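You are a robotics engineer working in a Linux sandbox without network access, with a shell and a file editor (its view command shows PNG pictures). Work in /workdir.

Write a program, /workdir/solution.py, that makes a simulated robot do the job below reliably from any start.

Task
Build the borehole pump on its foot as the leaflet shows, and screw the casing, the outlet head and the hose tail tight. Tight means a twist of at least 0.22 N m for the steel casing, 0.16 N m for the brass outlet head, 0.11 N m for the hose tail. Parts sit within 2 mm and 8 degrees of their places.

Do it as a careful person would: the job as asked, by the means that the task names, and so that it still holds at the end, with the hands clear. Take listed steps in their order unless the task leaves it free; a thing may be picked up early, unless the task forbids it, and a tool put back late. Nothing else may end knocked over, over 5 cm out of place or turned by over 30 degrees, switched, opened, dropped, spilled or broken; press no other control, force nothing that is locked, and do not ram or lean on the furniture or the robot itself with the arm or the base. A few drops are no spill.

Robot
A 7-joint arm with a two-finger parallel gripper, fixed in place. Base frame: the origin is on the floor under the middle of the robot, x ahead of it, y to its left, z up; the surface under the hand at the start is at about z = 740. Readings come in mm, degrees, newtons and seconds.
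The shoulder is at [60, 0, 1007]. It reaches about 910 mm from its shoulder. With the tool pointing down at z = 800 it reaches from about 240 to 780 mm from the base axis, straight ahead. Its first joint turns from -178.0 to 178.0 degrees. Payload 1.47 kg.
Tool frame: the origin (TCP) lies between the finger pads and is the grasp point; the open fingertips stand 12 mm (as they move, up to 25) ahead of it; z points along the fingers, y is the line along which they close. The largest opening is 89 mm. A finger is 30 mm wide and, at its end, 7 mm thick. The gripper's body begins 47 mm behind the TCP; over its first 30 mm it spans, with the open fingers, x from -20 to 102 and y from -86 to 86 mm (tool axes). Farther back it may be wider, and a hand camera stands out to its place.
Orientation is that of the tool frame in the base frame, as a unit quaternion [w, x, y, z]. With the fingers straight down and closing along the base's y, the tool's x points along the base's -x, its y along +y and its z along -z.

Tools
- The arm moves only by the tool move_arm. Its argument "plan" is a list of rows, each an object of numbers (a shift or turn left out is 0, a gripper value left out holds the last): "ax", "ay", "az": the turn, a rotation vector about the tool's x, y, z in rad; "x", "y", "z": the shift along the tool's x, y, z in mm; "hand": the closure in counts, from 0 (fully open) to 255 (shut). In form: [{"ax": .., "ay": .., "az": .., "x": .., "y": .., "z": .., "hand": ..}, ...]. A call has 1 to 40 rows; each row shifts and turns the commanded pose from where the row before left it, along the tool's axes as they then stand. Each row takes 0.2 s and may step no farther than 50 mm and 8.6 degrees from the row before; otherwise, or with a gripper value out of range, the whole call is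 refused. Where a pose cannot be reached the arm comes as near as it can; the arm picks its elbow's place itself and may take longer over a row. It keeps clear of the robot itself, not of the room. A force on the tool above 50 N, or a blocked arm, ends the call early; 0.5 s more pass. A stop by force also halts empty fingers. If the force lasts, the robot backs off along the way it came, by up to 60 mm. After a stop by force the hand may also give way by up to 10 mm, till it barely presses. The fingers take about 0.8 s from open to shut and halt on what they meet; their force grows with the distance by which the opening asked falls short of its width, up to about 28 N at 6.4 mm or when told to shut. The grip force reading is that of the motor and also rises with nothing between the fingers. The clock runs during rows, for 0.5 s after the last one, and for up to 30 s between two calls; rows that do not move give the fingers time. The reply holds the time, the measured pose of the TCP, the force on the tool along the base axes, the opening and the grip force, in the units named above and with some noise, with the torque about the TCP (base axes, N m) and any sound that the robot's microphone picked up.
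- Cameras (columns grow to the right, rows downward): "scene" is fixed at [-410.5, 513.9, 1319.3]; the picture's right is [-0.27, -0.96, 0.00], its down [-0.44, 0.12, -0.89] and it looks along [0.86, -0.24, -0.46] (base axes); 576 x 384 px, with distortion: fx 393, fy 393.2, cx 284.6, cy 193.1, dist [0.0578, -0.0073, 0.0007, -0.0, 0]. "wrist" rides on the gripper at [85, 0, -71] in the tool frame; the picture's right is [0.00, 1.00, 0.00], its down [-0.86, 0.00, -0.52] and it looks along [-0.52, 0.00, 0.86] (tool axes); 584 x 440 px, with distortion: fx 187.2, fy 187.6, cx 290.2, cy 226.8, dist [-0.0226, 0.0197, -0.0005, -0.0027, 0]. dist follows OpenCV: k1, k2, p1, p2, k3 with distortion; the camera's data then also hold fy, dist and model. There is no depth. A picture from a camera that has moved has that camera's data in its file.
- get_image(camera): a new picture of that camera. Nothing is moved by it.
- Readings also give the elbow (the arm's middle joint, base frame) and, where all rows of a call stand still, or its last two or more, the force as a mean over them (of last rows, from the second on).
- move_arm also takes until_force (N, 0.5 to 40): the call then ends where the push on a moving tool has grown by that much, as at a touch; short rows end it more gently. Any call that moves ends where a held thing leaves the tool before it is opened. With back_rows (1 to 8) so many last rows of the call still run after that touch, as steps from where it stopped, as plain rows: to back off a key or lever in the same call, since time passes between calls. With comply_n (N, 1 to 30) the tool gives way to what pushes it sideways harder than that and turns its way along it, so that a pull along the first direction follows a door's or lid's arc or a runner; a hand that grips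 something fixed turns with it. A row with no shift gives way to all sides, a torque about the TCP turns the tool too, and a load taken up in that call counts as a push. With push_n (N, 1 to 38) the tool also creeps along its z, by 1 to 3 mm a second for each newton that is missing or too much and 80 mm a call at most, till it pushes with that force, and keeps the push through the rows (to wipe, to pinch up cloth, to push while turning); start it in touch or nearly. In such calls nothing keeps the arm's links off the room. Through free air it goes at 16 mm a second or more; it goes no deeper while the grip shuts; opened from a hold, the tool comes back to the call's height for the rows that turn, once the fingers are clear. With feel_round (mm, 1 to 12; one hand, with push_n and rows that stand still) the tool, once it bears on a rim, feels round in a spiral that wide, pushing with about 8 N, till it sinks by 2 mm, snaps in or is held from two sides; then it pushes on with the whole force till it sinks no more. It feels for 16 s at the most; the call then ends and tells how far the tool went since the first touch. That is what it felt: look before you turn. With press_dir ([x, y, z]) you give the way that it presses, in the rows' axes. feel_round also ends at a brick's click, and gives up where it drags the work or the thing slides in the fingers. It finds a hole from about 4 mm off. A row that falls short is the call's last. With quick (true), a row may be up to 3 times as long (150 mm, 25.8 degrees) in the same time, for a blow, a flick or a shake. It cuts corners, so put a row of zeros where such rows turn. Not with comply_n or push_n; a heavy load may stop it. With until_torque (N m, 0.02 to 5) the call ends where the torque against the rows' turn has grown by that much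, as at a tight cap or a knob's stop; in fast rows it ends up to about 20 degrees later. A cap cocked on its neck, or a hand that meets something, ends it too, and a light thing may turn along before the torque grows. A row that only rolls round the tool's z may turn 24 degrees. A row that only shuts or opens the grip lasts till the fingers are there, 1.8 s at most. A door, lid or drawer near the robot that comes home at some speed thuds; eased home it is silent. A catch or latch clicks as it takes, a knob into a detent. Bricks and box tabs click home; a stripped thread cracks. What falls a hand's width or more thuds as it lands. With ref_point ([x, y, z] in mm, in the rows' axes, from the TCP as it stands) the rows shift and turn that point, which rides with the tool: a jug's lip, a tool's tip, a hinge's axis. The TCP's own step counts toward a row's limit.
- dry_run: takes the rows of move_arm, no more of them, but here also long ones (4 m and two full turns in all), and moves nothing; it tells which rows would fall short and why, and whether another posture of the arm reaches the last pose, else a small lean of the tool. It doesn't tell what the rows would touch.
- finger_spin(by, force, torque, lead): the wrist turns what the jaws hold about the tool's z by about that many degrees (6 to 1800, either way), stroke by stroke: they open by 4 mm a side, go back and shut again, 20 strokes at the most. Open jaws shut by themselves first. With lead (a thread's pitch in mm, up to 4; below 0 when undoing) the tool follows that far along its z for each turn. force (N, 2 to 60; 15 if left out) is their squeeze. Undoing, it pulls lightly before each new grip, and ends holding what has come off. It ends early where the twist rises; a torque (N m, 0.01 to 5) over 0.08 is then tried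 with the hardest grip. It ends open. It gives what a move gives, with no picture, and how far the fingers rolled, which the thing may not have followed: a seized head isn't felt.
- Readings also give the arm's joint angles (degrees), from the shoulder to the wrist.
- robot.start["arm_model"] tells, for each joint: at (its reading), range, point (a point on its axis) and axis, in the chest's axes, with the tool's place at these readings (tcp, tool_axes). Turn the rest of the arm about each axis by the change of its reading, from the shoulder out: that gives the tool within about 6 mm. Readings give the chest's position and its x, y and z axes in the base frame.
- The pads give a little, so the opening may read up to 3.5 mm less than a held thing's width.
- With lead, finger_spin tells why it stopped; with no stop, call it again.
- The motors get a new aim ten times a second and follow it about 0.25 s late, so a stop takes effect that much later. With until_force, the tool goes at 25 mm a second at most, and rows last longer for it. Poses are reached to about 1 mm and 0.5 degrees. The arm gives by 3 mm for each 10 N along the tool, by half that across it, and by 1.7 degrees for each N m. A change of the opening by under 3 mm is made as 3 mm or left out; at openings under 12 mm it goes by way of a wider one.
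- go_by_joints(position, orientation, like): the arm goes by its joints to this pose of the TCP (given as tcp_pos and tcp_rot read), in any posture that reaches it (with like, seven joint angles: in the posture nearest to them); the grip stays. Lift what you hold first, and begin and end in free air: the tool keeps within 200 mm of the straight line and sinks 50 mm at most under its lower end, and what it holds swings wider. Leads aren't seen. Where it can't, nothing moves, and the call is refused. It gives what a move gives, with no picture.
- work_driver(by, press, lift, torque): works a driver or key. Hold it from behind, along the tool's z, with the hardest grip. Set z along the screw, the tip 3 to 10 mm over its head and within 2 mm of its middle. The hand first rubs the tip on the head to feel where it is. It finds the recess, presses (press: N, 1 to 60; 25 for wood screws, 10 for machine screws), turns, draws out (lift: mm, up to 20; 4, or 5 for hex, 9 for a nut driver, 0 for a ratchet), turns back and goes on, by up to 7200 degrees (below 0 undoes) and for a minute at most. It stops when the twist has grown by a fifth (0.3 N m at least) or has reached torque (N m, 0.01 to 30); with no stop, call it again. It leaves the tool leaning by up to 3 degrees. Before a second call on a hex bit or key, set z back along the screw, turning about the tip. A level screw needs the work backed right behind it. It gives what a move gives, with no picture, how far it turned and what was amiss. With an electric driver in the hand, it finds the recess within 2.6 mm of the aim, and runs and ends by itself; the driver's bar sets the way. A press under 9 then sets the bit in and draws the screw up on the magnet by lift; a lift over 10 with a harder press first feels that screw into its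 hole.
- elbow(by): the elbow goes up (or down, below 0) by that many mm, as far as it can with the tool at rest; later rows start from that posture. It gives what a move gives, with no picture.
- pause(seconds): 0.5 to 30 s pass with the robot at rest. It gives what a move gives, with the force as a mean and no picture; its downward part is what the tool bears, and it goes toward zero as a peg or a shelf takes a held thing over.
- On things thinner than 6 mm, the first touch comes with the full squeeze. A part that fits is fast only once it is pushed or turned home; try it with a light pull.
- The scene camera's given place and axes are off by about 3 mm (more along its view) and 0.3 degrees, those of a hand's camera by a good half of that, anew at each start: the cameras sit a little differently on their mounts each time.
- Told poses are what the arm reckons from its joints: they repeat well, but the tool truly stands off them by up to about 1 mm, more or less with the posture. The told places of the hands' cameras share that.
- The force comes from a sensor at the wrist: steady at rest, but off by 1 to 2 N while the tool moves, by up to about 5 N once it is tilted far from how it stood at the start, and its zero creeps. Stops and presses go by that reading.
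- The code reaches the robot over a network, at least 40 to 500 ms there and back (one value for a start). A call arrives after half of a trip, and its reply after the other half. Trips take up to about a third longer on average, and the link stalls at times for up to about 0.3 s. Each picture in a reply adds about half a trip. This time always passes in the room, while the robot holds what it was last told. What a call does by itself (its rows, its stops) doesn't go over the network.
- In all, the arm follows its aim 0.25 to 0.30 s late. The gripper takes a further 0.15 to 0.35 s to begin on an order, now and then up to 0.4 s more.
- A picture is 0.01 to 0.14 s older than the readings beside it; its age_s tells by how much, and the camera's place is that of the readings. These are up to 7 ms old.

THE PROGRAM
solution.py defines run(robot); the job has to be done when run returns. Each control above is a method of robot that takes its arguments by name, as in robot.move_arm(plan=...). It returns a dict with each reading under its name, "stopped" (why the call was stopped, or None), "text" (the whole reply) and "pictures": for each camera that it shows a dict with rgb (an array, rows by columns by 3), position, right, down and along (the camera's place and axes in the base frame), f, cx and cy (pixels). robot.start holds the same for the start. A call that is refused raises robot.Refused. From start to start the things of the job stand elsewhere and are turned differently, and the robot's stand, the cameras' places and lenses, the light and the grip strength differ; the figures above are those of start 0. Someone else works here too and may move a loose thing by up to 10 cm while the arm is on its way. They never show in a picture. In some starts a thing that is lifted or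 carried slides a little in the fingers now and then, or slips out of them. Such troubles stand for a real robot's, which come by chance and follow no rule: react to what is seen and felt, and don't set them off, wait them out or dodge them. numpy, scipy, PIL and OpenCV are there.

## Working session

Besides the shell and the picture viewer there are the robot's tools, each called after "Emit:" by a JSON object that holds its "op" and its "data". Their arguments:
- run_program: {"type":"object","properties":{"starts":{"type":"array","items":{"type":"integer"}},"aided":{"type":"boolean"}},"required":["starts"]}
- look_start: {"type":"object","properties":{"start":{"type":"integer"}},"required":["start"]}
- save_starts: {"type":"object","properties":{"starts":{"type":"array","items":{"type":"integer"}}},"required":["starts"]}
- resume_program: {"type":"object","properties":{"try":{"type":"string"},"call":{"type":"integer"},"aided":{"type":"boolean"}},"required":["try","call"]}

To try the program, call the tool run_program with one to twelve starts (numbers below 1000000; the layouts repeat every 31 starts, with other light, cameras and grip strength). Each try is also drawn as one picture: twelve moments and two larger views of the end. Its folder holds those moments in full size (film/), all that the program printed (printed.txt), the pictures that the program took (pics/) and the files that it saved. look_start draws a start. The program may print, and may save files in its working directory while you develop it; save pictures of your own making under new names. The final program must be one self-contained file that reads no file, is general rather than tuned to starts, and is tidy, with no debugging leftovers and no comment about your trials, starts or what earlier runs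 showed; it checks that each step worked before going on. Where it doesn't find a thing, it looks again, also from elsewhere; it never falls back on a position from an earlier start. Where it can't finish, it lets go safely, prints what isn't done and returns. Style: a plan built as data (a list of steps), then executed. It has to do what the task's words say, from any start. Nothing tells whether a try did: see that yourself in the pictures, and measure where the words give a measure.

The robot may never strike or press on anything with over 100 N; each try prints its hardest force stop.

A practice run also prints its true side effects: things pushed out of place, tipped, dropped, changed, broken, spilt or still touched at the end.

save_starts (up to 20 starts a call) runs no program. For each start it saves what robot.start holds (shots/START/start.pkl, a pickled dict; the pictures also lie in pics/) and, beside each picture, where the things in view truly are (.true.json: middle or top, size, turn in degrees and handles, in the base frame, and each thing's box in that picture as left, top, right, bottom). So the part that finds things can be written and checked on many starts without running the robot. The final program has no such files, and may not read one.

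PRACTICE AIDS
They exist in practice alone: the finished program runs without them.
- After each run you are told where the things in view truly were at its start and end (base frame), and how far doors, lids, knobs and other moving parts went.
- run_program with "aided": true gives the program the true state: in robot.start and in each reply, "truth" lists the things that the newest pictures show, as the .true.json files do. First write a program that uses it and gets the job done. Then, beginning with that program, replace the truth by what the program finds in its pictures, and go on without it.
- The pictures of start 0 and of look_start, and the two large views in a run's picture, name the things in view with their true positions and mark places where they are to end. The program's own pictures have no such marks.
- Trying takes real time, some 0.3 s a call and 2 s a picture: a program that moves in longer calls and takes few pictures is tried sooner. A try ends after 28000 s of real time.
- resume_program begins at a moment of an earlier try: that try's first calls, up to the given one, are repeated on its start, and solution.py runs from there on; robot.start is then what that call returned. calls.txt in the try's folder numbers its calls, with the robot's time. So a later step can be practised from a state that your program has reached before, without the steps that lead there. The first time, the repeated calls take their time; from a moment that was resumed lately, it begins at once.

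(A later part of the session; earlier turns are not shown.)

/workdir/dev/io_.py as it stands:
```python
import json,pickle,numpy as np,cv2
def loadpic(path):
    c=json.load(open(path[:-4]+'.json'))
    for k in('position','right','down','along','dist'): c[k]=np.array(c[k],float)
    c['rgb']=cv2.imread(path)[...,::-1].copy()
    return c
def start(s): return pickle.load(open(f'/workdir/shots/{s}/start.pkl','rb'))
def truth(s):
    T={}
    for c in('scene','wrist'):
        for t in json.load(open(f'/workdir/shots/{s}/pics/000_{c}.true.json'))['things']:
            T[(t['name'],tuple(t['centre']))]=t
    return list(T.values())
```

```bash
cd /workdir && cat src/c_vision.py
```

```text
# ---------------------------------------------------------------- pictures

def ramp(value, low, high):
    return np.clip((value - low) / (high - low), 0, 1).astype(np.float32)


def blur(image, sigma):
    return cv2.GaussianBlur(np.asarray(image, np.float32), (0, 0), sigma)


def sample(image, pixels):
    return ndimage.map_coordinates(image, [pixels[..., 1], pixels[..., 0]], order=1, output=np.float32)


def fill(mask, pixels, value=1.0):
    cv2.fillConvexPoly(mask, cv2.convexHull(np.int32(pixels.reshape(-1, 2) * 16)), value, shift=4)


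class View:
    """A picture with its camera. Colours are measured against the bench's own, seen at the points `ground`."""

    def __init__(self, picture, ground=np.zeros((0, 3)), hand=(), mount=np.zeros(6)):
        self.told = np.array([picture[name] for name in ("position", "right", "down", "along")], float)
        self.remount(mount)
        self.focus, self.middle = np.array([picture["f"], picture["fy"]]), np.array([picture["cx"], picture["cy"]])
        self.lens = picture["dist"]
        rgb = blur(picture["rgb"], 0.6)
        self.clear = np.ones(rgb.shape[:2], np.float32)
        for piece in hand:
            fill(self.clear, self.project(piece), 0.0)
        self.clear = cv2.erode(self.clear, np.ones((3, 3)))
        columns, rows = np.int32(self.project(ground[self.sees(ground)])).T
        colour = rgb / (np.median(rgb[rows, columns], axis=0) if len(rows) > 20 else np.median(rgb, axis=(0, 1)))
        self._sort_colours(colour)

    def remount(self, mount):
        """Corrects the told camera by a shift and a turn along its own axes."""
        self.position, self.axes = self.told[0] + mount[:3] @ self.told[1:], turn(mount[3:]).T @ self.told[1:]
        return self

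    def _sort_colours(self, colour):
        red, green, blue = np.moveaxis(colour, 2, 0)
        grey = colour.mean(axis=2)
        warm, tint = (red - blue) / (grey + 0.15), (green - (red + blue) / 2) / (grey + 0.15)
        neutral = ramp(np.abs(warm), 0.2, 0.1) * ramp(np.abs(tint), 0.1, 0.05)
        light = np.ones_like(grey)
        for low in (0.72, 0.8, 0.85):
            plain = (np.abs(warm) < 0.05) & (np.abs(tint) < 0.04) & (grey > low * light) & (grey < 1.25 * light)
            light = (blur(grey * plain, 14) + 0.003) / (blur(plain, 14) + 0.003)
        shade = grey / light
        slope = np.hypot(*np.gradient(shade))
        steel = np.maximum.reduce([ramp(np.abs(shade - 0.97), 0.12, 0.3), ramp(blur(slope, 1), 0.025, 0.07)])
        # how surely a pixel has each colour, and a measure of that colour that mixes linearly at edges
        self.likeness = {
            "blue": ramp(warm, -0.1, -0.3),
            "cream": ramp(shade, 1.05, 1.3) * ramp(warm, 0.03, 0.08) * ramp(warm, 0.35, 0.25),
            "black": ramp(shade, 0.85, 0.68) * neutral,
            "green": ramp(tint, 0.08, 0.22),
            "red": ramp(tint, -0.1, -0.3),
            "brass": ramp(warm, 0.15, 0.45) * ramp(tint, 0.025, 0.06) * ramp(tint, 0.3, 0.2),
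            "steel": steel * neutral,
            "bench": ramp(np.abs(blur(warm, 1)), 0.09, 0.05) * ramp(np.abs(tint), 0.08, 0.04) * ramp(shade, 0.55, 0.7),
        }
        self.contrast = {"blue": blue - red, "cream": grey + 2.5 * np.minimum(red - blue, 0.3), "black": -grey,
                         "green": green - (red + blue) / 2, "red": red - green, "brass": (red + green) / 2 - blue,
                         "steel": -grey, "bright": grey}

    def project(self, points):
        local = (points - self.position) @ self.axes.T
        flat = np.clip(local[..., :2] / np.maximum(local[..., 2:], 1), -2.5, 2.5)
        x, y = flat[..., 0], flat[..., 1]
        k1, k2, p1, p2, _ = self.lens
        square = np.minimum(x * x + y * y, 4.5)
        bulge = 1 + square * (k1 + square * k2) + 2 * (p1 * y + p2 * x)
        return np.stack([x * bulge + p2 * square, y * bulge + p1 * square], -1) * self.focus + self.middle

    def warp(self, image, points):
        """The image at a grid of points in the room."""
        return cv2.remap(image, self.project(points).astype(np.float32), None, cv2.INTER_LINEAR)

    def sees(self, points):
        return sample(self.clear, self.project(points)) > 0.99

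    def scale(self, point):
        """Pixels for each mm at that point."""
        return self.focus[0] / max((point - self.position) @ self.axes[2], 1)

    def silhouette(self, part, margin=0):
        """The part's mask within a window of the picture, and that window."""
        kind = part.kind
        pixels = self.project(part.rings([*kind.outline, (kind.bore, 0), (kind.bore, kind.height)]))
        size = self.clear.shape[::-1]
        low = np.clip(np.int32(pixels.min(axis=(0, 1))) - margin - 1, 0, np.subtract(size, 1))
        high = np.clip(np.int32(pixels.max(axis=(0, 1))) + margin + 3, low + 1, size)
        fine = (pixels - low) * 3 + 1
        mask, near, far = np.zeros((3, 3 * (high[1] - low[1]), 3 * (high[0] - low[0])), np.float32)
        for section in range(len(kind.outline) - 1):
            fill(mask, fine[section:section + 2])
        if kind.bore:
            fill(near, fine[-1])
            fill(far, fine[-2])
        mask = cv2.resize(mask * (1 - near * far), tuple(high - low), interpolation=cv2.INTER_AREA)
        return mask, np.s_[low[1]:high[1], low[0]:high[0]]

    def blank(self, part):
        """Takes what the part covers out of all further matching."""
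        mask, window = self.silhouette(part, margin=3)
        self.clear[window] *= cv2.dilate(mask, np.ones((3, 3))) < 0.3


def evidence(views, part):
    """The area in mm² that the part covers in its own colour, less what it covers in others."""
    total, doubt = 0.0, 0.35 if part.kind.colour == "steel" else 0.5
    for view in views:
        mask, window = view.silhouette(part)
        gain = (view.likeness[part.kind.colour][window] - doubt) * view.clear[window]
        total += (mask * gain).sum() / view.scale(part.centre) ** 2
    return total


def agreement(views, part):
    """From 0 to 1: the part's colour fills its outline and ends there."""
    inside, outside = np.full(2, 1e-3), np.full(2, 1e-3)
    for view in views:
        mask, window = view.silhouette(part, margin=5)
        band = (cv2.dilate(mask, np.ones((9, 9))) > 0.5) & (cv2.dilate(mask, np.ones((3, 3))) < 0.5)
        clear, likeness = view.clear[window], view.likeness[part.kind.colour][window]
        inside += (mask * clear * likeness).sum(), (mask * clear).sum()
        outside += (band * clear * likeness).sum(), (band * clear).sum()
    return inside[0] / (inside[1] + 10) - outside[0] / (outside[1] + 10)


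def climb(score, start, steps, rounds=4):
    """A pattern search for the top of score; returns the best numbers and their score."""
    numbers, top = np.array(start, float), score(*start)
    for size in 0.5 ** np.arange(rounds):
        for _ in range(6):
            before = top
            for step in size * np.vstack([np.diag(steps), -np.diag(steps)]):
                value = score(*(numbers + step))
                if value > top:
                    numbers, top = numbers + step, value
            if top == before:
                break
    return numbers, top


def tipped(part, shift, swing):
    """The part moved by shift and swung about its middle by a rotation vector."""
    return replace(part, centre=part.centre + shift, axis=turn(swing) @ part.axis)


def match_pose(views, kind, place):
    """The pose near place that explains the views best. Standing upright wins unless another is clearly better."""
    def lying(tilt, towards, rounds):
        steps = (5, 5, 15) if tilt % 180 else (5, 5)
        found, top = climb(lambda x, y, towards=0: evidence(views, Part.resting(kind, (x, y), tilt, towards)),
                          (*place[:2], towards)[:len(steps)], steps, rounds)
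        return top, Part.resting(kind, found, tilt, found[-1])

    top, part = lying(0, 0, 4)
    place = part.centre
    trials = [(tilt, towards) for tilt in kind.rests[1:] for towards in (range(0, 360, 30) if tilt < 180 else [0])]
    trials.sort(key=lambda trial: -evidence(views, Part.resting(kind, place, *trial)))
    margin = 0.07 * abs(top) + 20
    rival_top, rival = max((lying(*trial, 3) for trial in trials[:3]), key=lambda result: result[0])
    if rival_top > top + margin:
        top, part = rival_top, rival

    pivots = part.rings([(1, 0)], CIRCLE[[0, 6]])[0] - part.at(0)

    def free(*change):
        moved = tipped(part, change[:3], change[3:] @ pivots)
        return evidence(views, moved) - 30 * max(0, TABLE - moved.lowest)

    change, free_top = climb(free, np.zeros(5), (4, 4, 6, 12, 12), 3)
    return tipped(part, change[:3], change[3:] @ pivots) if free_top > top + margin else part


def fit_rims(view, part, reach, rise=0.3, swing=np.zeros(3)):
    """Fits the part's rims to the edges in one picture.

    The part may be off by reach across, by about rise in height and by about the rotation vector swing.
    Returns the part and the share of its surest rim that lies on an edge.
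    """
    corners, sides = [rim[:2] for rim in part.kind.rims], np.repeat([rim[2] for rim in part.kind.rims], 72)
    image, slack = view.contrast[part.kind.colour], np.array([reach, reach, rise, 1.0])

    def pixels(change):
        return view.project(tipped(part, change[:3], change[3] * swing).rings(corners, FINE_CIRCLE)).reshape(-1, 2)

    def edges(points):
        """How clearly the colour falls off across the rim at these pixels, and whether they are in sight."""
        visible = np.minimum(sample(view.clear, points + outward), sample(view.clear, points - outward)) > 0.99
        drop = visible * (sample(image, points - outward) - sample(image, points + outward))
        return np.where(sides == EITHER, np.abs(drop), sides * drop), visible

    rim = pixels(np.zeros(4)).reshape(-1, 72, 2)
    outward = (rim - rim.mean(axis=1, keepdims=True)).reshape(-1, 2)
    outward /= np.linalg.norm(outward, axis=1, keepdims=True)
    steps = np.linspace(-reach, reach, 2 * int(reach * view.scale(part.centre)) + 3)
    shifts = grid(steps, steps, [0]).reshape(-1, 1, 3)
    drops, _ = edges(view.project(part.rings(corners, FINE_CIRCLE).reshape(-1, 3) + shifts))
    change = np.r_[shifts[np.tanh(drops / 0.3).sum(axis=1).argmax(), 0], 0]
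    for span in (3.5, 2.5, 1.5, 1.5):
        rim, steps = pixels(change), np.arange(-span, span + 0.01, 0.25)[:, None]
        drops, visible = edges(rim + steps[..., None] * outward)
        weight = np.maximum(drops, 0).astype(float) ** 8 * np.exp(-(steps / span) ** 2) + 1e-30
        found = (weight * steps).sum(axis=0) / weight.sum(axis=0)
        visible = visible[np.abs(steps - found).argmin(axis=0), np.arange(len(found))]
        trust = visible * ramp(drops.max(axis=0), 0.02, 0.08)
        slopes = np.stack([100 * ((pixels(change + step / 100) - rim) * outward).sum(axis=1)
                           for step in np.diag(slack)], axis=1)
        share = change / slack
        for tolerance in np.array([2, 1, 0.6, 0.5, 0.5]) * span:
            misses = found - slopes @ (share - change / slack)
            weighted = slopes.T * trust / (1 + (misses / tolerance) ** 2) ** 2
            share = share + np.linalg.solve(weighted @ slopes + np.eye(4), weighted @ misses - share)
        change = share * slack
    on_edge = (np.abs(misses) < 0.7) & (trust > 0.5)
    return tipped(part, change[:3], change[3] * swing), on_edge[:72].sum() / (visible[:72].sum() + 5)


def ring_values(view, image, part, radius, height):
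    """The image all round the upright part."""
    return sample(image, view.project(part.at(height) + radius * FINE_CIRCLE))


def hex_corner(view, impeller):
    """The bearing of a corner of the impeller's hexagonal bore."""
    dark = sum(ring_values(view, view.contrast["black"], impeller, radius, IMPELLER.height) for radius in (5.3, 5.8))
    return float(-np.degrees(np.angle(np.fft.rfft(dark)[6])) / 6)


def confirm(view, part):
    """The part as a last look shows it, or None if it is not there."""
    if part.tilt < 8:
        part, share = fit_rims(view, part, reach=6)
        return part if share > 0.4 else None
    return part if agreement([view], part) > 0.25 else None


def sight_foot(view):
    """The likeliest place of the foot, a brass or shining body on a dark plate, and how likely it is."""
    points = grid(np.arange(100, 950, 3), np.arange(-750, 750, 3), [TABLE + 5])[:, :, 0]
    grey = 100 * view.warp(view.contrast["bright"], points)
    shade = grey / (cv2.medianBlur(np.uint8(np.minimum(grey, 255)), 61) + 1.0)
    dark = ramp(shade, 0.92, 0.8) * ramp(shade, 0.4, 0.5) * view.warp(view.clear, points)
    body = np.maximum(view.likeness["brass"], ramp(view.contrast["bright"], 1.3, 1.5)) * view.clear
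    body = view.warp(body, points + 45 * UP)
    spots = ramp(cv2.blur(body, (13, 13)) - cv2.blur(body, (35, 35)), 0.1, 0.5)
    patch, plates = grid(np.arange(-90, 91, 3), np.arange(-90, 91, 3), [0])[:, :, 0], []
    for facing in range(0, 180, 10):
        beyond = np.maximum(np.abs(patch @ heading(facing)) - 38, np.abs(patch @ heading(facing + 90)) - 60)
        inside, outside = (beyond < 0) & (np.linalg.norm(patch, axis=2) > 35), (beyond > 3) & (beyond < 16)
        plates.append(cv2.filter2D(dark, -1, inside / inside.sum() - outside / outside.sum()))
    score = spots * np.max(plates, axis=0)
    return float(score.max()), points[np.unravel_index(score.argmax(), score.shape)]


def bright_disc(view, point, radius, reach):
    """The middle of a bright level disc within reach of point."""
    disc = Part(Kind("disc", "bright", ((radius, 0),), ((radius, 0, INSIDE),)), point, UP)
    disc, share = fit_rims(view, disc, reach, rise=20)
    if share < 0.4:
        raise Trouble("the foot's bolts and shaft do not show where they should")
    return disc.centre + (disc.centre - view.position) * (point[2] - disc.centre[2]) / (disc.centre - view.position)[2]


def foot_marks(foot, facing):
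    """The heads of the two bolts and the tip of the shaft."""
    across = 50 * heading(facing + 90)
    return at_height(foot, TABLE) + np.array([7.5 * UP + across, 7.5 * UP - across, SHAFT_TIP * UP])


def measure_foot(view, place):
    """The foot's place and the way it faces, from a picture taken about straight over it."""
    place = bright_disc(view, at_height(place, TABLE + 50), 27.3, 10)
    ring = sample(view.contrast["bright"], view.project(at_height(place, TABLE + 10) + 50 * FINE_CIRCLE))
    facing = 5 * ndimage.gaussian_filter1d(np.minimum(ring[:36], ring[36:]), 1, mode="wrap").argmax() + 90
    left, right = (bright_disc(view, mark, 8.5, 5) for mark in foot_marks(place, facing)[:2])
    if abs(apart(left, right) - 100) > 6:
        raise Trouble("what looked like the foot has no bolts")
    place = (left + right) / 2
    outward = bearing(place - SHOULDER)
    return place, outward + wrap(bearing(left - right) - 90 - outward, 180)


def calibrate(views, foot, facing):
    """The foot's place and facing and the camera's mount, from pictures over the foot with the hand turned about."""
    pixels = [view.project(np.array([bright_disc(view, mark, radius, 6) for mark, radius in
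                                     zip(foot_marks(foot, facing), (8.5, 8.5, 2.7))])) for view in views]

    def misses(numbers):
        marks, mount = foot_marks(numbers[:2], numbers[2]), numbers[3:]
        return np.r_[np.ravel([view.remount(mount).project(marks) for view in views]) - np.ravel(pixels),
                     0.2 * mount / (1.5, 1.5, 4, 0.2, 0.2, 0.2)]

    fit = least_squares(misses, np.r_[foot[:2], facing, np.zeros(6)])
    if np.abs(fit.fun).max() > 0.8:
        raise Trouble("the pictures of the foot do not agree")
    return at_height(fit.x, TABLE), fit.x[2], fit.x[3:]
```

```bash
cd /workdir && cat src/d_bench.py dev/trace.py dev/lib.py dev/build.sh; ls runs | tail -12
```

```text
# ---------------------------------------------------------------- the bench

CELL = 2.0
GRID = grid(np.arange(-520, 480, CELL), np.arange(-700, 700, CELL))
U, V = GRID[..., 0], GRID[..., 1]


def disc(radius):
    return cv2.getStructuringElement(cv2.MORPH_ELLIPSE, (2 * round(radius / CELL) + 1,) * 2)


def from_above(views, points, colour):
    """For each view: how much a grid of points shows a colour, and where it is seen."""
    both = np.array([view.warp(np.dstack([view.likeness[colour], view.clear]), points) for view in views])
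    return both[..., 0], np.float32(both[..., 1] > 0.99)


def largest_patch(mask):
    labels, _ = ndimage.label(mask)
    return labels == np.bincount(labels.ravel(), weights=mask.ravel()).argmax()


class Bench:
    """What stands on the bench, in a frame at the pump's foot: u away from the robot and v to the left."""

    def __init__(self, foot, facing):
        self.foot, self.facing = at_height(foot, TABLE), facing
        self.ahead = np.array([heading(facing), heading(facing + 90)])
        self.ground = self.point(grid(np.arange(-200, 150, 12), np.arange(-420, 380, 12))).reshape(-1, 3)
        self.built = 65.0    # the height of the pump's body so far
        self.parts = []
        self.top = np.zeros(U.shape, bool)           # where the bench top is
        self.fixed = np.zeros(U.shape, np.float32)   # the heights of all that is neither part nor pump
        self.leaflet = None

    def point(self, uv, height=0.0):
        return self.foot + np.asarray(uv) @ self.ahead + height * UP

    def cells(self, points):
        index = np.rint(((points - self.foot) @ self.ahead.T - GRID[0, 0]) / CELL).astype(int)
        return np.clip(index[..., 0], 0, U.shape[0] - 1), np.clip(index[..., 1], 0, U.shape[1] - 1)

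    def of_kind(self, kind):
        return [part for part in self.parts if part.kind is kind]

    def burdens(self, part):
        """The other parts that lie on this one or lean on it."""
        return [other for other in self.parts if other is not part and not other.stands
                and part.touches(other.surface(), 2) and other.centre[2] > part.centre[2] - 3]

    def heights(self, without=None, pump=True):
        """How high everything stands over the bench."""
        heights, radii = self.fixed.copy(), np.hypot(U, V)
        if pump:
            for within, height in (((np.abs(U) < 39) & (np.abs(V) < 61), 14), (radii < 36, 28),
                                   (radii < 29, self.built), (radii < 7, SHAFT_TIP)):
                heights[within] = np.maximum(heights[within], height)
        for part in self.parts:
            if part is not without:
                points = part.surface()
                np.maximum.at(heights, self.cells(points), points[:, 2] - TABLE)
        return heights

    def blank_fixtures(self, view):
        """Takes the pump and the leaflet out of a view."""
        fill(view.clear, view.project(self.point(grid((-41, 41), (-63, 63)), 6)), 0.0)
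        for radius, height in ((33, self.built + 3), (9, SHAFT_TIP + 3)):
            fill(view.clear, view.project(self.foot + np.array([radius * CIRCLE, radius * CIRCLE + height * UP])), 0.0)
        if self.leaflet is not None:
            fill(view.clear, view.project(np.linspace(self.leaflet[:, None], self.leaflet[None], 8)), 0.0)

    def take_stock(self, views, wanted):
        """Finds the loose parts of the kinds in the list `wanted`, and maps all else that stands about."""
        if self.leaflet is None:
            self._find_leaflet(views)
        for view in views:
            self.blank_fixtures(view)
        plain = self._plain(views)[0]
        front = U[plain.sum(axis=1) > 150].min()
        self.top = (U > front) & (cv2.morphologyEx(np.uint8(plain), cv2.MORPH_CLOSE, np.ones((45, 45))) > 0)
        self.parts = self._find_standing_casing(views, U > front) if CASING in wanted else []
        for kind in (POPPET, GUIDE, SCREEN, HEAD, IMPELLER, DIFFUSER, CASING, TAIL):
            self.parts += self._find(views, kind, wanted.count(kind) - len(self.of_kind(kind)), self.top)
        plain, seen = self._plain(views)
        for part in self.parts:
            plain[self.cells(part.surface(1))] = True
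        clutter = cv2.morphologyEx(np.uint8(seen & ~plain & (U > front + 8)), cv2.MORPH_OPEN, disc(6))
        (near, right), (_, left) = (self.leaflet[[0, -1]] - self.foot) @ self.ahead.T
        sheet = (U >= near) & (V > right) & (V < left)
        tallest = CASING.height if CASING in wanted and not self.of_kind(CASING) else 50
        self.fixed = np.float32(np.maximum.reduce([tallest * clutter, sheet * np.minimum(8 + 1.5 * (U - near), 265),
                                                   (U > near + 235) * 600]))

    def find_again(self, views, part):
        """Replaces a part by what close views show near its place; returns that, or None."""
        self.parts.remove(part)
        for view in views:
            self.blank_fixtures(view)
            for other in self.parts:
                if other.kind is part.kind or part.kind.colour == "steel":
                    view.blank(other)
        near = np.linalg.norm(self.point(GRID) - at_height(part.centre, TABLE), axis=2) < 130
        found = self._find_standing_casing(views, near) if part.kind is CASING else []
        found = found or self._find(views, part.kind, 1, near & self.top)
        self.parts += found
        return found[0] if found else None

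    def free_places(self):
        """The most open places within easy reach."""
        points = self.point(GRID)
        space = CELL * cv2.distanceTransform(np.uint8(self.top & (self.heights() == 0)), cv2.DIST_L2, 5)
        reach = np.linalg.norm((points - SHOULDER)[..., :2], axis=2)
        score = np.minimum(space, 90) - 0.3 * np.maximum(np.abs(reach - 540) - 70, 0) - np.hypot(U, V) / 50
        for _ in range(5):
            peak = np.unravel_index(score.argmax(), score.shape)
            yield points[peak]
            score[np.linalg.norm(points - points[peak], axis=2) < 50] = -np.inf

    def _plain(self, views):
        """Where the bare bench shows, and where anything does."""
        bench, seen = from_above(views, self.point(GRID), "bench")
        plain = cv2.morphologyEx(np.uint8((bench * seen).max(axis=0) > 0.5), cv2.MORPH_OPEN, disc(4))
        return largest_patch(plain), seen.max(axis=0) > 0

    def _find_leaflet(self, views):
        """The leaflet leans back from its lower edge, which lies along the bench behind the foot."""
        paper, seen = from_above(views, self.point(GRID), "cream")
        paper = np.uint8(((paper * seen).sum(axis=0) > 0.5 * seen.sum(axis=0)) & (U > 60) & (U < 300))
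        paper = cv2.morphologyEx(cv2.morphologyEx(paper, cv2.MORPH_CLOSE, disc(4)), cv2.MORPH_OPEN, np.ones((3, 40)))
        sheet = largest_patch(cv2.morphologyEx(paper, cv2.MORPH_CLOSE, disc(8)))
        wide = sheet.sum(axis=1) > 130
        if not paper.any() or not wide.any():
            raise Trouble("the leaflet is not in sight")
        near = U[wide].min() - 4
        edge = V[sheet & (U < near + 18)]
        self.leaflet = np.array([self.point((near + back, v), z) for v in (edge.min() - 5, edge.max() + 5)
                                 for back, z in ((0, 0), (175, 265), (235, 0))])

    def _find_standing_casing(self, views, within):
        """The casing's side has the bench's colour, but its dark mouth shows from everywhere."""
        dark, seen = from_above(views, self.point(GRID, CASING.height), "black")
        mouth, around = disc(20) / disc(20).sum(), disc(40) - np.pad(disc(30), 5)
        scores = [np.where(cv2.erode(visible, disc(8)), cv2.filter2D(image, -1, mouth)
                           - cv2.filter2D(image, -1, around / around.sum()), 9) for image, visible in zip(dark, seen)]
        score = np.min(scores, axis=0) * (np.sum(np.less(scores, 9), axis=0) > 1) * within
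        peak = np.unravel_index(blur(score, 1).argmax(), score.shape)
        if score[peak] < 0.25:
            return []
        part = Part.resting(CASING, self.point(GRID[peak]))
        for view in views:
            view.blank(part)
        return [part]

    def _find(self, views, kind, count, within):
        """Tries the places where a patch of the kind's colour and size has bench round it."""
        if count <= 0:
            return []
        points = self.point(GRID[::2, ::2], min(kind.height / 2, kind.radius))
        (colour, seen), (bench, _) = from_above(views, points, kind.colour), from_above(views, points, "bench")

        def mean(images, size):
            box = (round(kind.radius * size / (4 * CELL)) * 2 + 1,) * 2
            return cv2.blur((images * seen).sum(axis=0), box) / (cv2.blur(seen.sum(axis=0), box) + 0.3)

        spots = (mean(colour, 1.8) - mean(colour, 4.5)) * ramp(mean(bench, 4.5), 0.1, 0.4) * within[::2, ::2]
        found = []
        for _ in range(count + 3):
            peak = np.unravel_index(spots.argmax(), spots.shape)
            if len(found) == count or spots[peak] < 0.05:
                break
            nearest = sorted(views, key=lambda view: (not view.sees(points[peak][None])[0],
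                                                      apart(view.position, points[peak])))[:4]
            part = match_pose(nearest, kind, points[peak])
            for centre in (points[peak], part.centre):
                spots[np.linalg.norm((points - centre)[..., :2], axis=2) < kind.radius + 8] = 0
            if agreement(nearest, part) > (0.25 if kind.colour == "steel" else 0.45):
                found.append(part)
                for view in views:
                    view.blank(part)
        return found


# ---- development trace
import pickle as _pickle, time as _time
_log = open('log.txt', 'a', buffering=1)
np.set_printoptions(precision=1, suppress=True, linewidth=200)
_calls = [0]; _full = open('full.txt', 'a', buffering=1)
def _s(x):
    if isinstance(x, Part): return '%s%s t%.0f/%.0f' % (x.kind.name.split()[-1], x.centre, x.tilt, bearing(x.axis))
    if isinstance(x, Pose): return 'P%s y%.0f l%.1f r%.0f' % (x.at, x.yaw, x.lean, x.roll)
    if isinstance(x, Pick): return '%s %s >%s' % (_s(x.part), _s(x.pose), x.lean_after)
    if isinstance(x, Step): return '%s@%s' % (x.kind.name, x.seat)
    if isinstance(x, Kind): return x.name
    if isinstance(x, Grip): return 'G%s l%.1f' % (x.centre, x.lean)
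    if isinstance(x, (float, np.floating)): return '%.2f' % x
    if isinstance(x, (tuple, list)): return '(' + ', '.join(map(_s, x)) + ')'
    if isinstance(x, (View, Job, Arm)) or callable(x): return '.'
    return str(x)
def _trace(owner, name, extra=lambda *a: '', pre=False):
    f = getattr(owner, name) if owner else globals()[name]
    def g(*a, **k):
        if pre: _log.write('%d > %s %s\n' % (_calls[0], name, _s([x for x in a if not isinstance(x, (Job, Arm))])))
        try: r = f(*a, **k)
        except Exception as e:
            _log.write('%d   ! %s: %r\n' % (_calls[0], name, e)); raise
        if not pre: _log.write('%d   %s%s -> %s %s\n' % (_calls[0], name, _s([x for x in a if not isinstance(x, (Job, Arm, View))]), _s(r), extra(*a)))
        return r
    setattr(owner, name, g) if owner else globals().__setitem__(name, g)
def _near(job, p, d=30):
    return [(t['name'][-8:], t['centre'], t.get('yaw'), t.get('tilt')) for t in job.arm.robot.truth if np.linalg.norm(np.array(t['centre']) - p) < d]
def _save(job):
    _pickle.dump(dict(foot=job.bench.foot, facing=job.bench.facing, mount=job.arm.mount, top=np.packbits(job.bench.top), fixed=job.bench.fixed.astype(np.int16),
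                      leaflet=job.bench.leaflet, parts=[(p.kind.name, p.centre, p.axis) for p in job.bench.parts]), open('bench%d.pkl' % _calls[0], 'wb'))
    return '%d parts %s' % (len(job.bench.parts), _s([p for p in job.bench.parts if not p.stands]))
for _n in ('fit', 'set_aside', 'recover', 'take_off', 'screw', 'carry'): _trace(Job, _n, pre=True)
_trace(Job, 'find_foot', lambda j: '%s %.2f %s' % (j.bench.foot, j.bench.facing, j.arm.mount))
_trace(Job, 'survey', _save)
for _n in ('examine', 'choose', 'gauge'): _trace(Job, _n)
_trace(Job, 'close_on', lambda j, *a: 'o%.1f %s j%s' % (j.arm.opening, _s(j.grip), np.int32(j.arm.reading['joint angles'])))
_trace(Job, 'look_in_hand', lambda j: '%s j%s %s' % (_s(j.grip), np.int32(j.arm.reading['joint angles']), _near(j, j.grip.held(j.arm.pose).centre)))
for _n in ('lower', 'feel_down'): _trace(Arm, _n, lambda a, *r: 'd%s F%s' % (a.measured.at - a.pose.at, a.reading['force']))
for _n in ('spin', 'meets_twist'): _trace(Arm, _n, lambda a, *r: '%s T%s %s' % ([a.reading.get(k) for k in ('fingers rolled', 'strokes', 'stopped')], a.reading['wrist_torque'], _s(a.pose)))
_fit = fit_rims
def fit_rims(view, part, *a, **k):
    r = _fit(view, part, *a, **k)
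    if part.kind.name != 'disc': _log.write('%d   rims %s moved %s share %.2f tilt %.1f\n' % (_calls[0], _s(part), r[0].centre - part.centre, r[1], r[0].tilt))
    return r
_trace(None, 'hex_corner')
class _Robot:
    def __init__(self, robot): self._r, self.start, self.Refused, self.truth = robot, robot.start, robot.Refused, []
    def __getattr__(self, name):
        def f(**k):
            _calls[0] += 1
            try: r = getattr(self._r, name)(**k)
            except self.Refused as e:
                _log.write('%d   REFUSED %s %s: %s\n' % (_calls[0], name, k if name != 'move_arm' else '', e)); raise
            _full.write('%d %s %s\n' % (_calls[0], name, ' | '.join(l for l in r['text'].split('\n') if not l.startswith(('chest', 'elbow', 'joints allow', 'stops so', 'tcp_rot')))[:700]))
            self.truth = r.get('truth') or self.truth
            if r.get('stopped') and 'as much as' not in r['stopped']: _log.write('%d   STOP %s %s\n' % (_calls[0], name, r['stopped']))
            for key in r:
                if 'sound' in key or 'hear' in key: _log.write('%d   SOUND %s\n' % (_calls[0], r[key]))
            return r
        return f
_run = run
def run(robot):
    t = _time.time(); _run(_Robot(robot)); print('calls', _calls[0], 'real %.0f s' % (_time.time() - t))
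import glob, json, pickle, time, sys
for _f in sorted(glob.glob('/workdir/src/*.py')): exec(compile(open(_f).read(), _f, 'exec'))
exec(open('/workdir/dev/io_.py').read())
np.set_printoptions(precision=1, suppress=True, linewidth=200)
KINDS = {'screen': SCREEN, 'impeller': IMPELLER, 'diffuser': DIFFUSER, 'guide': GUIDE, 'poppet': POPPET, 'casing': CASING, 'head': HEAD, 'tail': TAIL}
def kind_of(t): return ([k for n, k in KINDS.items() if n in t['name']] + [None])[0]
def tool_of(c):
    "tool origin and axes from a wrist picture"
    y = c['right']; z = .857 * c['along'] - .515 * c['down']; z /= np.linalg.norm(z); x = np.cross(y, z); R = np.stack([x, y, z], 1)
    return c['position'] - R @ CAMERA, R
def mkview(c, ground, w=88.8):
    p, R = tool_of(c)
    return View(c, ground, [p + q @ R.T for q in hand_pieces(w)[:6] + hand_pieces(w)[8:9]])
#!/bin/sh
# usage: build.sh [extra dev files appended]
cd /workdir && cat src/*.py "$@" > solution.py && python -c "import ast;ast.parse(open('solution.py').read())" && wc -l solution.py
022_start59
023_start0
024_start0
025_start0
026_start0
027_start0
028_start1
028_start15
028_start18
028_start2
028_start6
028_start8
```

```bash
cd /workdir && for s in 1 2 6; do echo "=== $s"; ls runs/028_start$s | tr '\n' ' '; grep -n "no way" runs/028_start$s/log.txt | head -2; n=$(grep -n "no way" runs/028_start$s/log.txt | head -1 | cut -d: -f1); [ -z "$n" ] && n=$(wc -l < runs/028_start$s/log.txt); sed -n "$((n-14)),$((n+12))p" runs/028_start$s/log.txt | cut -c1-220; done
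```

```text
=== 1
bench386.pkl bench462.pkl bench65.pkl calls.txt film film.png full.txt log.txt pics printed.txt solution.py 211:470   ! carry: Trouble('there is no way for the outlet head')
212:470   ! set_aside: Trouble('there is no way for the outlet head')
402   SOUND thud
404   lower(P[515.2  34.4 992.1] y53 l45.0 r70) -> -2.97 d[ 0.3 -0.  -3. ] F[0.0, -0.7, 0.8]
405   gauge(outlet head, 195.00) -> -8.97 
405 > recover (outlet head@190.5)
410   lower(P[515.2  34.4 992.1] y53 l45.0 r70) -> -3.67 d[ 0.3  1.  -3.7] F[0.3, -0.4, 0.8]
411   gauge(outlet head, 195.00) -> -9.67 
448   examine(head[671.4 -75.5 757.8] t180/-75) -> head[669.2 -74.8 757.8] t180/-75 
462   examine(tail[589.3 374.5 763. ] t0/0) -> tail[588.  375.7 763. ] t0/0 
462   survey() -> None 2 parts (head[669.2 -74.8 757.8] t180/-75)
462   choose(outlet head) -> head[669.2 -74.8 757.8] t180/-75 P[657.7 -73.4 771.5] y-7 l57.0 r0 >-33.0 
469   lower(P[657.7 -73.4 771.5] y-7 l57.0 r0) -> 0.59 d[-0.3 -0.2  0.6] F[0.2, -0.7, 1.0]
470   close_on(head[669.2 -74.8 757.8] t180/-75, P[657.7 -73.4 771.5] y-7 l57.0 r0, 55.00) -> None o57.0 G[-5.2 -0.  17.2] l-123.0 j[-10  45   4 129   1 -51  -3]
470 > set_aside (-33.00)
470 > carry (P[ 593.5 -165.2  799.1] y-91 l-33.0 r-61)
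470   ! carry: Trouble('there is no way for the outlet head')
470   ! set_aside: Trouble('there is no way for the outlet head')
470 > recover (outlet head@190.5)
471 > set_aside (-33.00)
471 > carry (P[ 593.5 -165.2  799.1] y-91 l-33.0 r-61)
471   ! carry: Trouble('there is no way for the outlet head')
471   ! set_aside: Trouble('there is no way for the outlet head')
471   ! recover: Trouble('there is no way for the outlet head')
471 > recover (outlet head@190.5)
472 > set_aside (-33.00)
472 > carry (P[ 593.5 -165.2  799.1] y-91 l-33.0 r-61)
472   ! carry: Trouble('there is no way for the outlet head')
472   ! set_aside: Trouble('there is no way for the outlet head')
=== 2
bench185.pkl bench358.pkl bench64.pkl calls.txt film film.png full.txt log.txt pics printed.txt solution.py 184:451   ! carry: Trouble('there is no way for the shaft guide')
188:452   ! carry: Trouble('there is no way for the shaft guide')
433   lower(P[647.9 141.7 770.8] y64 l45.0 r66) -> -0.47 d[-0.1 -0.  -0.5] F[-1.5, 0.3, 0.6]
434   close_on(diffuser[651.5 149.2 750.9] t0/0, P[647.9 141.7 770.8] y64 l45.0 r66, 49.00) -> None o48.6 G[-8.2  0.  19.9] l45.0 j[  -1   35    7  109   76   34 -126]
434 > carry (P[550.2 317.3 950.9] y89 l45.0 r73)
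436   rims diffuser[550.  325.4 930.4] t0/89 moved [ 0.6 -0.2 -0.2] share 0.64 tilt 0.3
436   look_in_hand() -> None G[-8.5  0.6 20. ] l44.6 j[   9   14   13  112   54   48 -103] [('diffuser', [550.0, 326.0, 931.0], 161.0, 0)]
438   lower(P[551.1 387.6 908.2] y89 l44.6 r65) -> 2.52 d[0.5 0.1 2.5] F[-3.2, -1.1, 4.7]
442   lower(P[551.6 387.9 923.6] y89 l45.0 r65) -> 6.75 d[0.6 0.2 0. ] F[-1.9, -0.6, 1.0]
443   gauge(diffuser, 140) -> 0.75 
443 > fit (shaft guide@159)
443   choose(shaft guide) -> guide[658.7 318.3 755. ] t0/0 P[660.6 315.8 777.1] y128 l33.0 r111 >None 
448   rims guide[658.7 318.3 755. ] t0/0 moved [-0.1  0.2 -0.1] share 0.94 tilt 0.0
450   lower(P[660.6 316.  777. ] y128 l33.0 r111) -> -0.27 d[-0.1  0.  -0.3] F[-2.1, -1.5, 0.3]
451   close_on(guide[658.6 318.5 754.9] t0/0, P[660.6 316.  777. ] y128 l33.0 r111, 49.00) -> None o48.0 G[-9.4  0.  20.3] l33.0 j[  15   70    5   40   26   82 -116]
451 > carry (P[563.  323.3 957.1] y99 l33.0 r79)
451   ! carry: Trouble('there is no way for the shaft guide')
451 > recover (shaft guide@159)
452 > set_aside (33.00)
452 > carry (P[318.1 443.5 797.1] y110 l33.0 r64)
452   ! carry: Trouble('there is no way for the shaft guide')
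452   ! set_aside: Trouble('there is no way for the shaft guide')
452   ! recover: Trouble('there is no way for the shaft guide')
452 > recover (shaft guide@159)
453 > set_aside (33.00)
453 > carry (P[318.1 443.5 797.1] y110 l33.0 r64)
453   ! carry: Trouble('there is no way for the shaft guide')
453   ! set_aside: Trouble('there is no way for the shaft guide')
453   ! recover: Trouble('there is no way for the shaft guide')
=== 6
bench66.pkl calls.txt film film.png full.txt log.txt pics printed.txt solution.py 168:325   ! carry: Trouble('there is no way for the casing')
172:326   ! carry: Trouble('there is no way for the casing')
307   lower(P[482.5 270.1 787.4] y83 l45.0 r70) -> -0.65 d[ 0.4 -0.5 -0.7] F[0.4, 0.2, 0.4]
308   close_on(poppet[483.6 279.8 754.9] t0/0, P[482.5 270.1 787.4] y83 l45.0 r70, 12.40) -> None o12.7 G[-15.9   0.   29.9] l45.0 j[  17   20    4  131   84   37 -137]
308 > carry (P[570.5 210.9 984.4] y79 l45.0 r74)
310   rims poppet[572.9 220.6 951.9] t0/79 moved [-0.4  0.4 -0.5] share 0.72 tilt 0.1
310   look_in_hand() -> None G[-16.1  -0.5  30.4] l45.0 j[  12    6   -2  117   55   53 -102] [('d poppet', [573.0, 221.0, 953.0], -130.0, 1)]
312   lower(P[584.5 279.2 960.9] y79 l45.0 r67) -> 2.38 d[0.  0.6 2.4] F[-0.2, -0.2, 3.6]
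316   lower(P[584.5 282.2 967.1] y79 l45.0 r66) -> 5.95 d[0.4 0.1 0. ] F[0.2, 0.4, 0.3]
317   gauge(poppet, 176) -> -0.05 
317 > fit (casing@52)
317   choose(casing) -> casing[685.  323.1 812. ] t0/0 P[687.3 315.8 877.2] y107 l45.0 r95 >None 
322   rims casing[685.  323.1 812. ] t0/0 moved [ 4.7  0.7 -0.1] share 0.92 tilt 0.0
324   lower(P[692.  316.5 877. ] y107 l45.0 r95) -> 0.05 d[ 0.3 -0.1  0.1] F[-0.2, 0.2, 0.2]
325   close_on(casing[689.7 323.8 811.9] t0/0, P[692.  316.5 877. ] y107 l45.0 r95, 55.00) -> None o54.7 G[-40.7  -0.   51.5] l45.0 j[  12   59    2   51   43   77 -106]
325 > carry (P[ 570.9  213.1 1091.2] y79 l45.0 r74)
325   ! carry: Trouble('there is no way for the casing')
325 > recover (casing@52)
326 > set_aside (45.00)
326 > carry (P[437.9 339.8 897.2] y93 l45.0 r70)
326   ! carry: Trouble('there is no way for the casing')
326   ! set_aside: Trouble('there is no way for the casing')
326   ! recover: Trouble('there is no way for the casing')
326 > recover (casing@52)
327 > set_aside (45.00)
327 > carry (P[437.9 339.8 897.2] y93 l45.0 r70)
327   ! carry: Trouble('there is no way for the casing')
327   ! set_aside: Trouble('there is no way for the casing')
327   ! recover: Trouble('there is no way for the casing')
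```

```bash
cd /workdir && ls runs | tr '\n' ' '; cat tmp/v1.py; cat tmp/mock.py tmp/mock.sh; cat dev/io_.py
```

```text
002_start1 004_start1 005_start1 006_start1 007_start1 008_start0 008_start10 008_start11 008_start13 008_start15 008_start17 008_start18 008_start2 008_start20 008_start28 008_start3 008_start4 009_start1 010_start1 011_start1 012_start1 013_start1 014_start1 015_start1 016_start1 017_start1 018_start1 019_start1 020_start1 021_start1 022_start33 022_start46 022_start48 022_start49 022_start51 022_start59 023_start0 024_start0 025_start0 026_start0 027_start0 028_start1 028_start15 028_start18 028_start2 028_start6 028_start8 exec(open('dev/lib.py').read())
out=[]
for s in (46,49):
    fs=sorted(glob.glob(f'runs/022_start{s}/pics/*wrist.png'))[1:]; Z=np.zeros((0,3))
    v=mkview(loadpic(fs[0]),Z); f,fa=measure_foot(v,sight_foot(v)[1]); F,FA,m=calibrate([mkview(loadpic(x),Z) for x in fs[1:3]],f,fa)
    b=Bench(F,FA)
    t0=time.time(); VV=[mkview(loadpic(f),b.ground).remount(m) for f in fs[3:]]; t1=time.time()
    b.take_stock(VV,[st.kind for st in PLAN]); t2=time.time(); msg=[]
    for t in truth(s%31):
        k=kind_of(t)
        if k is None: continue
        P=b.of_kind(k)
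        if not P: msg.append('MISS '+k.name); continue
        p=min(P,key=lambda p:apart(p.centre,t['centre'])); e=p.centre-t['centre']
        msg.append('%s e%s tilt %.0f/%d'%(k.name,e,p.tilt,t['tilt']))
    print(s,'%.1f %.1f'%(t1-t0,t2-t1),len(b.parts),'\n'.join(msg))
    im=np.dstack([b.top*120,np.minimum(b.fixed,255),b.heights()*3]).clip(0,255).astype(np.uint8)
    out.append(im[::-1,::-1])
cv2.imwrite('tmp/a.png',np.hstack(out))
# kinematic dry test of the planning on all layouts (truth in place of vision)
exec(open('dev/lib.py').read())
B=json.load(open('dev/bench.json'))
class FakeArm(Arm):
    def __init__(s,st):
        s.reading=dict(st); s.kinematics=Kinematics(st); s.pose=Arm.measured.fget(s); s.job=None; s.log=[]; s.bad=0
    measured=property(lambda s:s.pose)
    def _rows(s,poses,**o):
        for p in poses:
            if s.kinematics.link_points(p) is None:
                s.bad+=1
                if s.kinematics.solve(p) is None: s.log.append('UNREACH')
        s.pose=poses[-1]; s.reading['stopped']=None
    def lower(s,goal,force): s._rows(s.pose.way_to(goal,10)); return 0
    def jump(s,g):
        if s.kinematics.solve(g) is None: s.log.append('JUMP')
        s.pose=g
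    def set_opening(s,w): s.reading['opening']=w
class FakeJob(Job):
    def __init__(s,n):
        s.arm=FakeArm(start(n)); s.todo=list(PLAN); s.grip=None; b=s.bench=Bench(B[str(n)][0],B[str(n)][1])
        for t in truth(n):
            k=kind_of(t)
            if k and not any(apart(p.centre,t['centre'])<3 and p.kind is k for p in b.parts):
                b.parts.append(Part(k,np.array(t['centre'],float),turn(t['tilt']*heading(t['yaw']))@UP))
        b.top=(U>-215)&(V>-520)&(V<370); near=160
        b.fixed=np.float32(np.maximum.reduce([50*((V>375)&(U>-200)),50*((abs(U-40)<32)&(abs(V-245)<60)),((U>=near)&(abs(V-20)<200))*np.minimum(8+1.5*(U-near),265),(U>near+235)*600]))
        for p in b.parts: b.fixed[np.linalg.norm(b.point(GRID)-at_height(p.centre,TABLE),axis=2)<p.kind.radius+12]=0
    def take(s,pick):
        s.clear_away(pick.width+12); s.arm.cruise(pick.pose.raised(HOVER)); s.arm.lower(pick.pose,5)
        r=s.relief(without=pick.part).room(pick.pose,pick.width+12)
        if pick.lean_after is not None or r<8 or abs(pick.pose.roll)<30: s.arm.log.append('%s room %d roll %.0f lean %.0f>%s'%(pick.part.kind.name,r,pick.pose.roll,pick.pose.lean,pick.lean_after))
        s.grip=Grip.of(pick.part,pick.pose,pick.width); s.bench.parts.remove(pick.part); return True
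    def examine(s,part):
        s.bench.parts.remove(part); rest=min(part.kind.rests,key=lambda r:abs(r-part.tilt)); s.bench.parts.append(Part.resting(part.kind,part.centre,rest,bearing(part.axis)))
    def carry(s,goal):
        if s.relief().route(s.arm.pose,goal,s.grip) is None: s.arm.log.append('high '+s.grip.kind.name)
        Job.carry(s,goal)
    def insert(s,step):
        b=s.bench; entry=max(SHAFT_TIP,b.built)+8-step.landing; L=lambda y:s.grip.upright(b.foot+step.landing*UP,y)
        y=s.best_yaw(L,s.grip.width+12); s.carry(L(y).shifted(entry*UP-70*heading(y)))
        if step.kind is IMPELLER: y=s.best_yaw(L,s.grip.width+12,y+np.random.uniform(-30,30)+np.array([0,-60,60]))
        s.arm.move(L(y).raised(entry),L(y)); s.release(); s.gauge(step.kind,step.landing,12)
    def screw(s,step,h): s.set_wrench(step,h); s.gauge(step.kind,step.seat,12)
ATTEMPTS=1
if __name__!="__main__": sys.argv=["",]; range31=[]
else: range31=range(31)
for n in (map(int,sys.argv[1:]) if sys.argv[1:] else range31):
    j=FakeJob(n); t=time.time(); n0=len(j.bench.parts)
    for st in PLAN:
        if not j.bench.of_kind(st.kind): continue
        bad=j.arm.bad
        try: j.fit(st)
        except Trouble as e: j.grip=None; j.arm.log.append('FAIL '+st.kind.name)
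        if j.arm.bad>bad: j.arm.log.append('uneasy %s %d'%(st.kind.name,j.arm.bad-bad))
    print(n,n0,'%.0fs'%(time.time()-t),'; '.join(dict.fromkeys(j.arm.log)),flush=True)
export OMP_NUM_THREADS=1 OPENBLAS_NUM_THREADS=1
python tmp/mock.py $(seq 0 2 30) > tmp/m0.txt 2>&1 & python tmp/mock.py $(seq 1 2 29) > tmp/m1.txt 2>&1; wait; cat tmp/m0.txt tmp/m1.txt | cut -c1-420
import json,pickle,numpy as np,cv2
def loadpic(path):
    c=json.load(open(path[:-4]+'.json'))
    for k in('position','right','down','along','dist'): c[k]=np.array(c[k],float)
    c['rgb']=cv2.imread(path)[...,::-1].copy()
    return c
def start(s): return pickle.load(open(f'/workdir/shots/{s}/start.pkl','rb'))
def truth(s):
    T={}
    for c in('scene','wrist'):
        for t in json.load(open(f'/workdir/shots/{s}/pics/000_{c}.true.json'))['things']:
            T[(t['name'],tuple(t['centre']))]=t
    return list(T.values())
```

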